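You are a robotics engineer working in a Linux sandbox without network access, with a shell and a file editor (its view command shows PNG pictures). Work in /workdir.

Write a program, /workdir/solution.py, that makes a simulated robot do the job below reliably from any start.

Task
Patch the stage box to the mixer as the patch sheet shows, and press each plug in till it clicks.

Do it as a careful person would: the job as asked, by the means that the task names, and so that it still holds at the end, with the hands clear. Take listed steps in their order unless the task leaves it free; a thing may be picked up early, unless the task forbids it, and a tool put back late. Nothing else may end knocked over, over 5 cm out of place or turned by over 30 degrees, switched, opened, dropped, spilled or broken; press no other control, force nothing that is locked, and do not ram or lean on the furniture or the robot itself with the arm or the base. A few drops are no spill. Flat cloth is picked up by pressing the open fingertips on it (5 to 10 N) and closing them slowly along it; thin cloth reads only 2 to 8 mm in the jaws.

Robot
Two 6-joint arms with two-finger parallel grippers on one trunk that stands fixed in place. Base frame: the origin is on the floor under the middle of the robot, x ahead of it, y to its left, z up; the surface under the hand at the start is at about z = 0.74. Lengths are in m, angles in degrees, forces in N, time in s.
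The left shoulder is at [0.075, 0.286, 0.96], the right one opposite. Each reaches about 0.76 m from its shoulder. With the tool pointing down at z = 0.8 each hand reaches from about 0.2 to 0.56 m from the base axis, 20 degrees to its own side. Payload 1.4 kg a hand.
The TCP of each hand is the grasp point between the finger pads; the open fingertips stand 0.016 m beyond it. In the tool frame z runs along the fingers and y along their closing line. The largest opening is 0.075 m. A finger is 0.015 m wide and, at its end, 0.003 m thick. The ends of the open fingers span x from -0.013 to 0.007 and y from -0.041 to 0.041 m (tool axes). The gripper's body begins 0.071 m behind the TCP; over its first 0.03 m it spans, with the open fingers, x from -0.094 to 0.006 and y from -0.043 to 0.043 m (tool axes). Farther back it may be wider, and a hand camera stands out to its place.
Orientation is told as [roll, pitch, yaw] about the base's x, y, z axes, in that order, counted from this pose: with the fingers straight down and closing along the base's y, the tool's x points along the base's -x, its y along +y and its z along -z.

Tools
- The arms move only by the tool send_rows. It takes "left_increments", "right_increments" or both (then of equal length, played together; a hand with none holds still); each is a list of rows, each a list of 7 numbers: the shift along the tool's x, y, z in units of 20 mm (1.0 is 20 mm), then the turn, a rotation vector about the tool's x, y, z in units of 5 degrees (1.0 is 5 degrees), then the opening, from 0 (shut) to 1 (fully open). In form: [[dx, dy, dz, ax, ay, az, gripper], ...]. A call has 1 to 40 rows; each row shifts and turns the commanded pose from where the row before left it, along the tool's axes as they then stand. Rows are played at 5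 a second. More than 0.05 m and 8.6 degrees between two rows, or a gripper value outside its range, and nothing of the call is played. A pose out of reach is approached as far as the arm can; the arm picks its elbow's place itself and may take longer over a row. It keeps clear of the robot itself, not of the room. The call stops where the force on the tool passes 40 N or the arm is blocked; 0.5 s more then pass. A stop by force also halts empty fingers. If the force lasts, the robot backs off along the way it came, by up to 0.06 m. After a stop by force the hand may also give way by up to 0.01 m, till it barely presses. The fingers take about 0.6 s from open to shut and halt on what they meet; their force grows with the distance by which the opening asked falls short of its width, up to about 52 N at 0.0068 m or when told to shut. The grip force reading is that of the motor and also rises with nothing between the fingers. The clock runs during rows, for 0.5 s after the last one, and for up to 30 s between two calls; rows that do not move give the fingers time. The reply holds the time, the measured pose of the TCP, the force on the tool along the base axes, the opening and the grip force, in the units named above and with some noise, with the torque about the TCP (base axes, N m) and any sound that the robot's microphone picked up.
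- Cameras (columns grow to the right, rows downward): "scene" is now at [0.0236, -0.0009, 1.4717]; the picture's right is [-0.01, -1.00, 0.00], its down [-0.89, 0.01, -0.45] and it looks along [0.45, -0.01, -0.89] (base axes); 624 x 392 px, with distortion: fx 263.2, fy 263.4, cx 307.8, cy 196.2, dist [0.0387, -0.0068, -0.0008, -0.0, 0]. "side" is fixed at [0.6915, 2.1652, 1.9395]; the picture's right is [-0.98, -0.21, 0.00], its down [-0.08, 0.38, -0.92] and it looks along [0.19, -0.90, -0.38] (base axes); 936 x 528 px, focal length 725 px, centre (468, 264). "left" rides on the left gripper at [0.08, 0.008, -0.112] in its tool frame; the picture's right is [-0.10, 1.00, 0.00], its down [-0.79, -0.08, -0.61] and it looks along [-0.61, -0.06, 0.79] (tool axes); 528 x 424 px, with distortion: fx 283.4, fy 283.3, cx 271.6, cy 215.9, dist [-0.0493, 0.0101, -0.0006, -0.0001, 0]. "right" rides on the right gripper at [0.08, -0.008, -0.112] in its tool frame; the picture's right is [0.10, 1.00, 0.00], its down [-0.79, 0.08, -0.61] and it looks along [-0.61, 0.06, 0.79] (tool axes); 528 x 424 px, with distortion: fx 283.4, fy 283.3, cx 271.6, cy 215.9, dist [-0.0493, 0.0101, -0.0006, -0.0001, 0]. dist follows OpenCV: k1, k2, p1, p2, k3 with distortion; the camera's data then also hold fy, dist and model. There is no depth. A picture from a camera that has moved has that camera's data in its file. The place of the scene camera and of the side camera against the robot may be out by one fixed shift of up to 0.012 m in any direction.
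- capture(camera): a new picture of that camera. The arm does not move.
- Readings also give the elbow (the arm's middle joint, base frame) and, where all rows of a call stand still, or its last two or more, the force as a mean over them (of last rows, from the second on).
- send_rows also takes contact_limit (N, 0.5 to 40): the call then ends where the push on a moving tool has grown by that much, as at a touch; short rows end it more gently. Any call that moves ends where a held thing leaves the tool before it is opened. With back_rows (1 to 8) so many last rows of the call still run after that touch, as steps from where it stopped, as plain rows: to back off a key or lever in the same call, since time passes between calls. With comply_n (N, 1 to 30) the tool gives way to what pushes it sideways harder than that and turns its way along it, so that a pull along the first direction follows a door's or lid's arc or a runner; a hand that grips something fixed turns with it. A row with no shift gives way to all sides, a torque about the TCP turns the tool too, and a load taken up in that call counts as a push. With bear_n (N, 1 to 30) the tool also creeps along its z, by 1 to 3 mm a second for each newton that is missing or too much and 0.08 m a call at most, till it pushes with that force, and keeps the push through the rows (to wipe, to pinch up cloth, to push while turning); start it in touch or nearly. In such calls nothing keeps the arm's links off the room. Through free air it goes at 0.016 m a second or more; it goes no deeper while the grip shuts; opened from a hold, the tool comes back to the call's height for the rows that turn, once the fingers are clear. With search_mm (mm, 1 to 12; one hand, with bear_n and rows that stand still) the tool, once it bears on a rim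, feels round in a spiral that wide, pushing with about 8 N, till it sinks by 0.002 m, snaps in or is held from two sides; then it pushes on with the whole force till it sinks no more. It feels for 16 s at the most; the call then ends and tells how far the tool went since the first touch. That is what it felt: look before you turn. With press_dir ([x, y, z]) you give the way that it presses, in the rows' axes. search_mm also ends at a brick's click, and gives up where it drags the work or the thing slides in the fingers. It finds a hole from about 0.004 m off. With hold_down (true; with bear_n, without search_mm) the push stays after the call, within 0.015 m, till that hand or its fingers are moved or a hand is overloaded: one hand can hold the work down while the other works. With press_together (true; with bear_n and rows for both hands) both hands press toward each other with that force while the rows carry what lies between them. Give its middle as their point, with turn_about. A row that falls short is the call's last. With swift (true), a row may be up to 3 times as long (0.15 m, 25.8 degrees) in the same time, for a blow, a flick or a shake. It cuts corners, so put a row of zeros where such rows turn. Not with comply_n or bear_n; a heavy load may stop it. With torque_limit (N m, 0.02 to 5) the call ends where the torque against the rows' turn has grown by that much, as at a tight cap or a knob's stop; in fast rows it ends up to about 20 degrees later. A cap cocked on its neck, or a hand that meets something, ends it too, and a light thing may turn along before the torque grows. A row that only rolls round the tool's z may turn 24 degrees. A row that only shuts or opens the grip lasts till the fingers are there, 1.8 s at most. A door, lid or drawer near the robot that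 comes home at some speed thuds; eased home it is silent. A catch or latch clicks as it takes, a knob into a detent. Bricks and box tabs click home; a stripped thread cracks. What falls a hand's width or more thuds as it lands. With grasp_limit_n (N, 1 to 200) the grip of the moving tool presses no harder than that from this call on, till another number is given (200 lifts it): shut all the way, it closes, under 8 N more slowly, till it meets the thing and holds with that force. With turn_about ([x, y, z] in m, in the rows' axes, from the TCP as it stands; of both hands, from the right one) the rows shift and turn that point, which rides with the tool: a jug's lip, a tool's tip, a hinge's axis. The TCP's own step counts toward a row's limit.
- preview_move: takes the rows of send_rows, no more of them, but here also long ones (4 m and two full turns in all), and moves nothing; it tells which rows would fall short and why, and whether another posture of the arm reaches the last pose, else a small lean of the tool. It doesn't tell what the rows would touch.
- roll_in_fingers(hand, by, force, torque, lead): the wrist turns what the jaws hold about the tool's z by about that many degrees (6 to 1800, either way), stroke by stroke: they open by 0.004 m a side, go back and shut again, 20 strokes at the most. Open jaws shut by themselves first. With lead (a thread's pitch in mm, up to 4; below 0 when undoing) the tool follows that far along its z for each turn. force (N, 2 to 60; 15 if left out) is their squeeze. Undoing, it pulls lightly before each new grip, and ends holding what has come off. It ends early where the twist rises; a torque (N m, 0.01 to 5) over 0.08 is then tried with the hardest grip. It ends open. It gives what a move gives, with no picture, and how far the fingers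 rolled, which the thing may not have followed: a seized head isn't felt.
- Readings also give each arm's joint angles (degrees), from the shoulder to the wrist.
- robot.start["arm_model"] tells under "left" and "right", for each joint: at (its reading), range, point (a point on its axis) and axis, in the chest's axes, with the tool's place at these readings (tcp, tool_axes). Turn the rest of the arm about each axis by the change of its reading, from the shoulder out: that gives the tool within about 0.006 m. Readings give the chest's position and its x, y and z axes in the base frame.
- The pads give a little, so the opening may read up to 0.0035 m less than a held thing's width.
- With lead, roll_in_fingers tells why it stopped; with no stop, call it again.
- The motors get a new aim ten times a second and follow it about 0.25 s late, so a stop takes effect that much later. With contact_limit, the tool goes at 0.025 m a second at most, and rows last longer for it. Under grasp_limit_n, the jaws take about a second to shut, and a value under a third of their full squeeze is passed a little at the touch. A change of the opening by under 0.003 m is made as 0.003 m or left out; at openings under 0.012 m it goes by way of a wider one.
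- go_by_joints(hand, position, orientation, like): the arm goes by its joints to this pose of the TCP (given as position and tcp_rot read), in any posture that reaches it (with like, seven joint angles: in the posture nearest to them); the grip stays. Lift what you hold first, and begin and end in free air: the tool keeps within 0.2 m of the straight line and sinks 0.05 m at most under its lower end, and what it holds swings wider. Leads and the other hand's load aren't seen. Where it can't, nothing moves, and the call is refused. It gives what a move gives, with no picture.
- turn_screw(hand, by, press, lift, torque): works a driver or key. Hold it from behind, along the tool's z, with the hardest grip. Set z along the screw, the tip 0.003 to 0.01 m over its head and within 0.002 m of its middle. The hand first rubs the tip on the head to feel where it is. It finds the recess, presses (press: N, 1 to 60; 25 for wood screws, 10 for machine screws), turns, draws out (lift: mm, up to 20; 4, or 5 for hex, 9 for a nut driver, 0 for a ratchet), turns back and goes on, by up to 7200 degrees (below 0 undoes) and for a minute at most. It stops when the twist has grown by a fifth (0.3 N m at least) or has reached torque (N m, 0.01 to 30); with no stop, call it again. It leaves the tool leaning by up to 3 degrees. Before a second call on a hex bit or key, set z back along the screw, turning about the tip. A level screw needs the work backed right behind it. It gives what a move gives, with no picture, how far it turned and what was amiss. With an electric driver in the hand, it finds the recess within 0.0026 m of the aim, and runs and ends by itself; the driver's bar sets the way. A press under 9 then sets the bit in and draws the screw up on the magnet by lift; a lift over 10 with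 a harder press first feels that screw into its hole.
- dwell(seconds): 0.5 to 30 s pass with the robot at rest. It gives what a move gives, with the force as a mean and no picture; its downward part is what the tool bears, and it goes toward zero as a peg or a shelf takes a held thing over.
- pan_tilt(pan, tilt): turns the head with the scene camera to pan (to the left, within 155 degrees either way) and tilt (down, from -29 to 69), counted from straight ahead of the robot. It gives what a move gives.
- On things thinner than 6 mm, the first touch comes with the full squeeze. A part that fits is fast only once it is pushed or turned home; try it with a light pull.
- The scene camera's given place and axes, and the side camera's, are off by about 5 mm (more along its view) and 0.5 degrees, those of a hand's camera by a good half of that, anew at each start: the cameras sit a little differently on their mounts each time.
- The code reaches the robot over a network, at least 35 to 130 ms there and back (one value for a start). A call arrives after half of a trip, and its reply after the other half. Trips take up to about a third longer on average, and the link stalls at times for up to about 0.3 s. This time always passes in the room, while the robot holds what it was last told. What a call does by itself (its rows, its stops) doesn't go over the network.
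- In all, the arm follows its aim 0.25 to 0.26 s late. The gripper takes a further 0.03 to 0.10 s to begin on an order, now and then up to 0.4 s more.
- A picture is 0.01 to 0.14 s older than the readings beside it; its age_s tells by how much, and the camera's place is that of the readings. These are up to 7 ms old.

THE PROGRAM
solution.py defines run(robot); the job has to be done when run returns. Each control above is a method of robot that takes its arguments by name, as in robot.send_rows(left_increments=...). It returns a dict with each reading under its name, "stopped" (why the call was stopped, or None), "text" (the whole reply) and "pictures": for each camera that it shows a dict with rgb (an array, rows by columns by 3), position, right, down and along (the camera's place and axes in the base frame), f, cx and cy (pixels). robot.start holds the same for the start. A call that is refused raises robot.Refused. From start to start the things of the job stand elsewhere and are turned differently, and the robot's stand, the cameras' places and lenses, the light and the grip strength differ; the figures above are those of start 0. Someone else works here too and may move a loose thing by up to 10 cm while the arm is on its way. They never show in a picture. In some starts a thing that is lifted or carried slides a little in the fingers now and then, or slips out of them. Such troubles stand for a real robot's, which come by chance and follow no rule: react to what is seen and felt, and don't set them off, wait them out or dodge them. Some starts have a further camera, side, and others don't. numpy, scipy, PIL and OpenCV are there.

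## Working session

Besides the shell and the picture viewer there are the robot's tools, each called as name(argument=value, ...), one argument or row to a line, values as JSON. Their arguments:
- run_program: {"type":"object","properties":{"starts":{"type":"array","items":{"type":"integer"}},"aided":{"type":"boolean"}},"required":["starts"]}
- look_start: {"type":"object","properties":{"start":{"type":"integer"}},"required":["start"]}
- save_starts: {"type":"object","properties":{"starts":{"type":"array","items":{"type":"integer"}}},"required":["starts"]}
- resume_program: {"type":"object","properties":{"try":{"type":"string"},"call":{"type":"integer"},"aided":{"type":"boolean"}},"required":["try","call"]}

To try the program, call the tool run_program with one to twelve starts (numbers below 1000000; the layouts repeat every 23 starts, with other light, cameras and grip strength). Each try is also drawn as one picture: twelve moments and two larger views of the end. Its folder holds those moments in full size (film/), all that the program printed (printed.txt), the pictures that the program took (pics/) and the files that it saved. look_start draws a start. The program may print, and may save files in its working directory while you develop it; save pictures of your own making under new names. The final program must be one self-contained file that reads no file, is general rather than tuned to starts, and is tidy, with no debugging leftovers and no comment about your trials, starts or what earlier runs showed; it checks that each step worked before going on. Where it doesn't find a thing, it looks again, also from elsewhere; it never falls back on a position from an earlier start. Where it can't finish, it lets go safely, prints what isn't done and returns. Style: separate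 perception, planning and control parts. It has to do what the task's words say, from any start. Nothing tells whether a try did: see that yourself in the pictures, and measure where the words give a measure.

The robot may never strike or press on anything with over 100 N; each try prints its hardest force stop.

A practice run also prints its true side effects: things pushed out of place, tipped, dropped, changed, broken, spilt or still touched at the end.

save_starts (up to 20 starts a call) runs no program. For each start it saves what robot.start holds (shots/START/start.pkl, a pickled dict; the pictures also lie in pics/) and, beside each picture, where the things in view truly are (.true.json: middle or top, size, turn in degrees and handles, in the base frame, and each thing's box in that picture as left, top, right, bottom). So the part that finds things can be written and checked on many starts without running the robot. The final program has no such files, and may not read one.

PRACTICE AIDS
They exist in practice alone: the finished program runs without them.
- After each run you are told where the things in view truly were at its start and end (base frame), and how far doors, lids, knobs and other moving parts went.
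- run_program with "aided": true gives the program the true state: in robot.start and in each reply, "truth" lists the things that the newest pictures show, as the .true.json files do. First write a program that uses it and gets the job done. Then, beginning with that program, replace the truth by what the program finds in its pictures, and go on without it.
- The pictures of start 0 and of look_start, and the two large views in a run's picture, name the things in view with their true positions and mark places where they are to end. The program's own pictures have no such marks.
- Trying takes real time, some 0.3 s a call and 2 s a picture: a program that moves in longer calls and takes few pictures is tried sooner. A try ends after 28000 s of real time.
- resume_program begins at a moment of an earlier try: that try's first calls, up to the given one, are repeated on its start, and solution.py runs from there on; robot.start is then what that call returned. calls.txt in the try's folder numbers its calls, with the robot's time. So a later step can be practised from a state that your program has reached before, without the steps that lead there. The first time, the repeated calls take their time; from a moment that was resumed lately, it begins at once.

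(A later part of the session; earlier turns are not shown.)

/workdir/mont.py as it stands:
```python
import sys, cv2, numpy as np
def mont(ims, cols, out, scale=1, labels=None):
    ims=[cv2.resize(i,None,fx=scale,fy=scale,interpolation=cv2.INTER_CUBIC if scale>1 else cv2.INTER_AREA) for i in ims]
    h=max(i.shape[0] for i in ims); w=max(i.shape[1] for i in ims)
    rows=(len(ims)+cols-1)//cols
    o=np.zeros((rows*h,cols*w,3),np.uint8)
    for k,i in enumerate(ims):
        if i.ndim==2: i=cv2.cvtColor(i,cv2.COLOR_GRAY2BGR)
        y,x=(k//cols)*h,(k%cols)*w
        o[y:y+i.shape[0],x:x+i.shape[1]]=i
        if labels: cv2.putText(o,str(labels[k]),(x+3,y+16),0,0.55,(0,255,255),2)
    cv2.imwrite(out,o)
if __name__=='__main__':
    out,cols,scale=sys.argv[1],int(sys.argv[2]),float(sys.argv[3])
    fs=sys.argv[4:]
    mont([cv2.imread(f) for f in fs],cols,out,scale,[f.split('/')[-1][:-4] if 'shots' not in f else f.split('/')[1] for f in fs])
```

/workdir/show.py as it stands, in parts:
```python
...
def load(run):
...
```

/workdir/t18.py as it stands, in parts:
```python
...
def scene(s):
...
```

View /workdir/v/a.png

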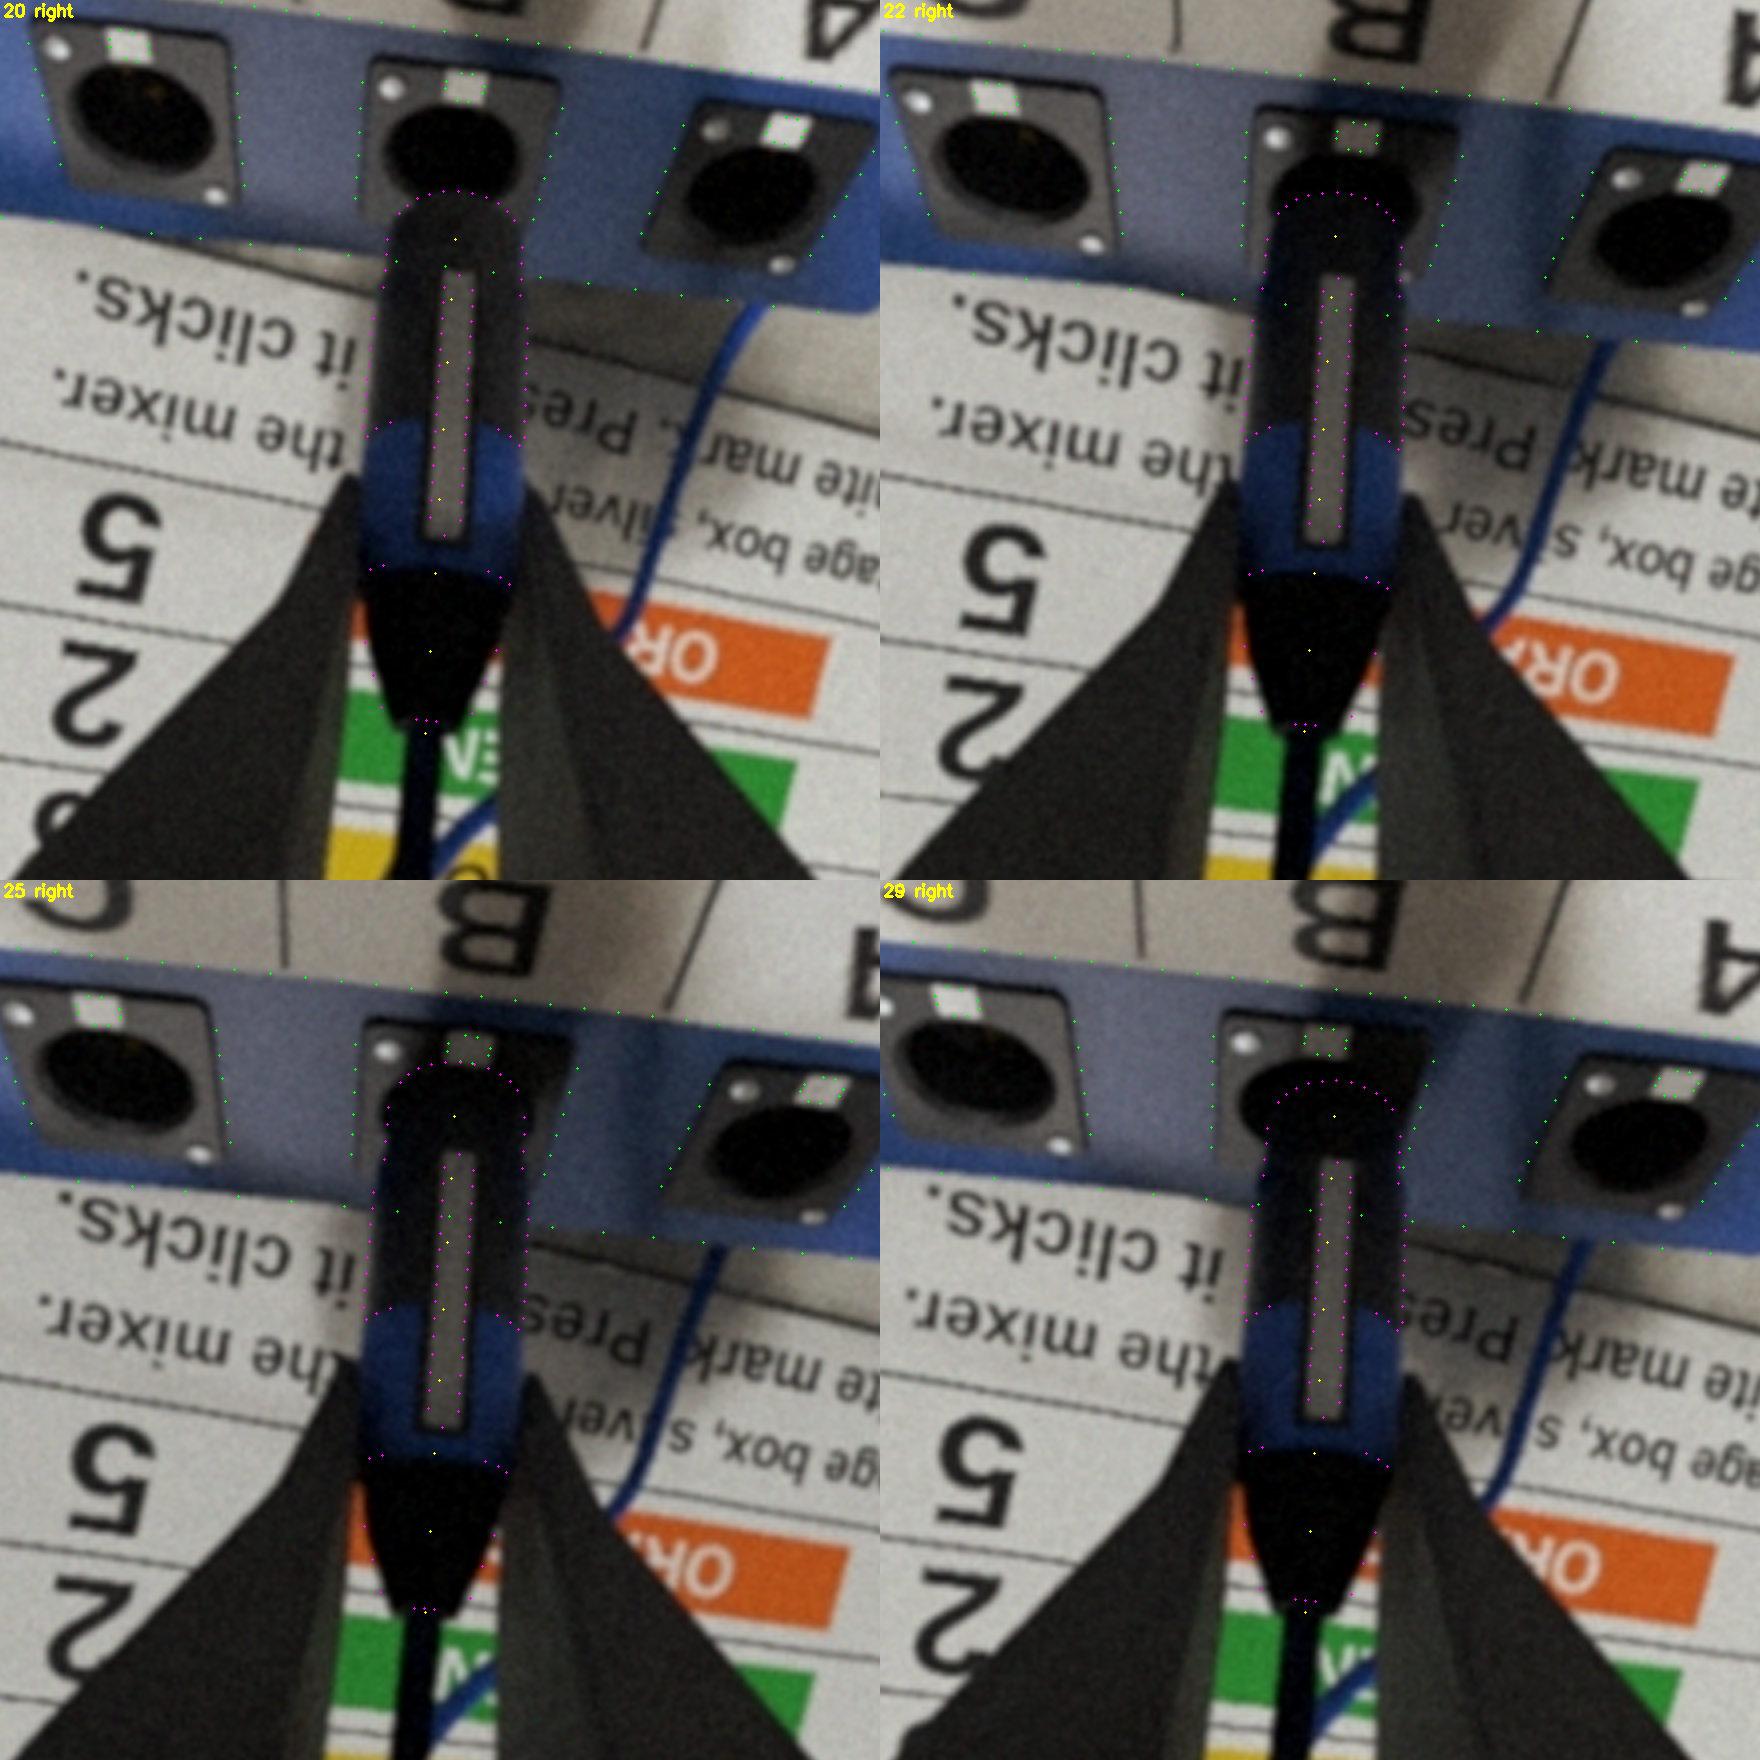

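```bash
cd /workdir && cat > t27.py <<'E'
import json,glob,numpy as np
for s in range(23):
    T={}
    for f in glob.glob(f'shots/{s}/pics/*.true.json')+glob.glob(f'shots/{s}/*.true.json'):
        j=json.load(open(f))
        for t in (j if isinstance(j,list) else j.get('things',j.get('truth',[]))): T[t['name']]=t
    if s==0: print({k:(v.get('centre'),v.get('size')) for k,v in T.items() if 'plug' not in k and 'lead' not in k})
    m=np.array(T['six channel mixer']['centre'])
    print(s,m[:2],' '.join('%s%s'%(k[:9],((np.array(v['centre'])-m)[:2]*100).round().astype(int)) for k,v in T.items() if 'centre' in v and 'plug' not in k and 'lead' not in k and 'mixer' not in k and 'socket' not in k),'|',' '.join('%s%s%s'%(k[0],k.split()[1][0],((np.array(v['centre'])-m)[:2]*100).round().astype(int)) for k,v in sorted(T.items()) if 'plug' in k and 'female' in k))
E
python3 t27.py; cat t18.py
```

```text
{'six channel mixer': ([0.329, -0.131, 0.77], [0.284, 0.18, 0.061])}
0 [ 0.329 -0.131]  | bf[ 4 23] gf[ -8 -18] of[-4 36] rf[  8 -29] yf[-7 47]
1 [ 0.425 -0.16 ]  | bf[-4 24] gf[ -8 -21] of[ 0 34] rf[  2 -30] yf[ 0 48]
2 [ 0.339 -0.008]  | bf[ 0 23] gf[  8 -22] of[-9 26] rf[ -2 -35] yf[-8 43]
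3 [ 0.394 -0.057]  | bf[ 3 23] gf[  7 -21] of[-9 33] rf[ -8 -32] yf[ 0 44]
4 [ 0.334 -0.112]  | bf[ 9 25] gf[ -1 -18] of[-2 34] rf[ -5 -29] yf[ 3 48]
5 [ 0.392 -0.153]  | bf[ 2 23] gf[  8 -20] of[-5 31] rf[ -8 -34] yf[-11  47]
6 [ 0.33  -0.058]  | bf[-3 24] gf[ -4 -21] of[-4 35] rf[  3 -32] yf[ 1 46]
7 [ 0.385 -0.177]  | bf[ 3 22] gf[ -4 -22] of[-2 33] rf[  7 -26] yf[-8 50]
8 [ 0.279 -0.116]  | bf[-5 25] gf[  1 -22] of[ 3 36] rf[  4 -33] yf[ 5 49]
9 [ 0.374 -0.116]  | bf[12 24] gf[  8 -19] of[-3 34] rf[  4 -30] yf[ 9 47]
10 [ 0.368 -0.156]  | bf[-2 24] gf[ -1 -21] of[ 2 34] rf[  8 -32] yf[-1 44]
11 [ 0.379 -0.046]  | bf[-5 23] gf[ -7 -19] of[-10  35] rf[ -3 -33] yf[ 4 43]
12 [ 0.329 -0.159]  | bf[ 4 22] gf[ -9 -22] of[10 33] rf[  7 -32] yf[-6 44]
13 [ 0.324 -0.069]  | bf[-3 24] gf[  3 -19] of[ 2 35] rf[  4 -32] yf[ 6 48]
14 [0.378 0.003]  | bf[-3 24] gf[  3 -24] of[ 0 36] rf[ -6 -33] yf[ 4 48]
15 [ 0.319 -0.013]  | bf[ 5 24] gf[ -2 -18] of[-4 32] rf[  8 -29] yf[ 4 47]
16 [0.27  0.049]  | bf[ 7 24] gf[  4 -23] of[-9 27] rf[  2 -34] yf[ 4 44]
17 [ 0.339 -0.005]  | bf[-2 24] gf[ -2 -20] of[-2 36] rf[  8 -31] yf[ 5 44]
18 [ 0.325 -0.113]  | bf[-8 25] gf[  8 -20] of[ 9 37] rf[ -6 -29] yf[ 5 48]
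19 [ 0.422 -0.156]  | bf[ 8 26] gf[-10 -23] of[-5 26] rf[  0 -29] yf[-8 46]
20 [ 0.378 -0.106]  | bf[-1 25] gf[ -6 -18] of[-8 36] rf[ -3 -30] yf[ 5 42]
21 [ 0.372 -0.052]  | bf[-3 24] gf[  5 -22] of[-1 34] rf[  2 -32] yf[ 0 44]
22 [ 0.342 -0.018]  | bf[ 7 24] gf[  5 -18] of[ 2 37] rf[  9 -31] yf[ 4 48]
from lib import *
import pickle,time,json,glob,sys
np.set_printoptions(precision=2,suppress=True,linewidth=200)
print(len(gripper_points('left',19)),sum(len(s.planes) for s in gripper_solids('left',19)))
def desc(g):
    z=g[:3,2];b=np.arccos(-z[2])/DEG*(1 if g[2,0]<0 else -1);return '%s b%.0f f%.0f'%('R' if holds_rear(g) else 'N',b,np.arctan2(z[1],z[0])/DEG)
def rpy(T): return Rotation.from_matrix(T[:3,:3]@np.diag([-1.,1,-1])).as_euler('xyz',degrees=True).round()
SH={'red':(0,2),'blue':(1,0),'yellow':(2,5),'green':(4,1),'orange':(5,4)}
def scene(s):
    TT={}
    for f in glob.glob(f'shots/{s}/pics/*.true.json'):
        j=json.load(open(f));j=j['things'] if isinstance(j,dict) else j
        for t in j: TT[t['name']]=t
    m=TT['six channel mixer'];yaw=(m['yaw']+90)*DEG;cal=Calibration();c=np.array(m['centre'])
    cal.places=np.array([[c[0]+.065,c[1]+.065*yaw,.792,yaw],[c[0]+.185,c[1],.792,0]]);cal.place_of={'mixer':0,'stage box':1}
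    room=Room(cal);room.sheet=Solid(apply(cal.panel('stage box'),np.array([(x+.3*z,y,z) for x in(.075,.3) for y in(-.25,.25) for z in(-.05,.28)])))
    return TT,cal,room
if __name__=='__main__':
  for s in map(int,sys.argv[1:]):
    TT,cal,room=scene(s);print('start',s,cal.places[0])
    for col in SH:
      for ki,k in enumerate(KINDS):
        t0=time.time();c=np.array(TT[f'{col} {k} plug']['centre']);o=np.array(TT[f'{col} {KINDS[1-ki]} plug']['centre']);d=(c-o)*np.sign(c[1]-o[1])
        T=lying_poses(c,np.arctan2(-d[0],d[1]))@shift(z=.009)
        so=socket_pose(cal.panel(PANEL_OF[k]),SH[col][ki]);leash=o+[.03,0,0] if ki==0 else apply(socket_pose(cal.panel('stage box'),SH[col][0]),TAIL*Z)
        P=GraspPlanner(room,so,leash,ki==1);ops=P.picks(T,np.zeros((0,3)));t1=time.time()
        if not ops: print(col,k,c,'NONE');continue
        cost,h,g,op=ops[0];txt='%s %s %s %.1f %s %s'%(col,k[0],c[:2],cost,h,desc(g))
        for _ in range(3):
            if P.insertion_cost(h,g)<3: break
            g2,M=P.next_hand_over(h,g);txt+=' -> %s@%s %s %s gap%.0f'%(desc(g2),M[:3,3],rpy(M@g),rpy(M@g2),grasps_gap(h,g,g2[None])[0]*1000);h,g=OTHER[h],g2
        print(txt,'ins %.1f'%P.insertion_cost(h,g),'%.1fs %.1fs'%(t1-t0,time.time()-t1))
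```

```bash
cd /workdir && python3 - <<'E'
import cv2
from mont import mont
import glob
ims=[];L=[]
for s in range(23):
    f=glob.glob(f'shots/{s}/pics/*scene.png')[0];ims.append(cv2.resize(cv2.imread(f),(480,300)));L.append(str(s))
mont(ims,4,'v/a.png',1,L)
E
```

```text
(no output)
```

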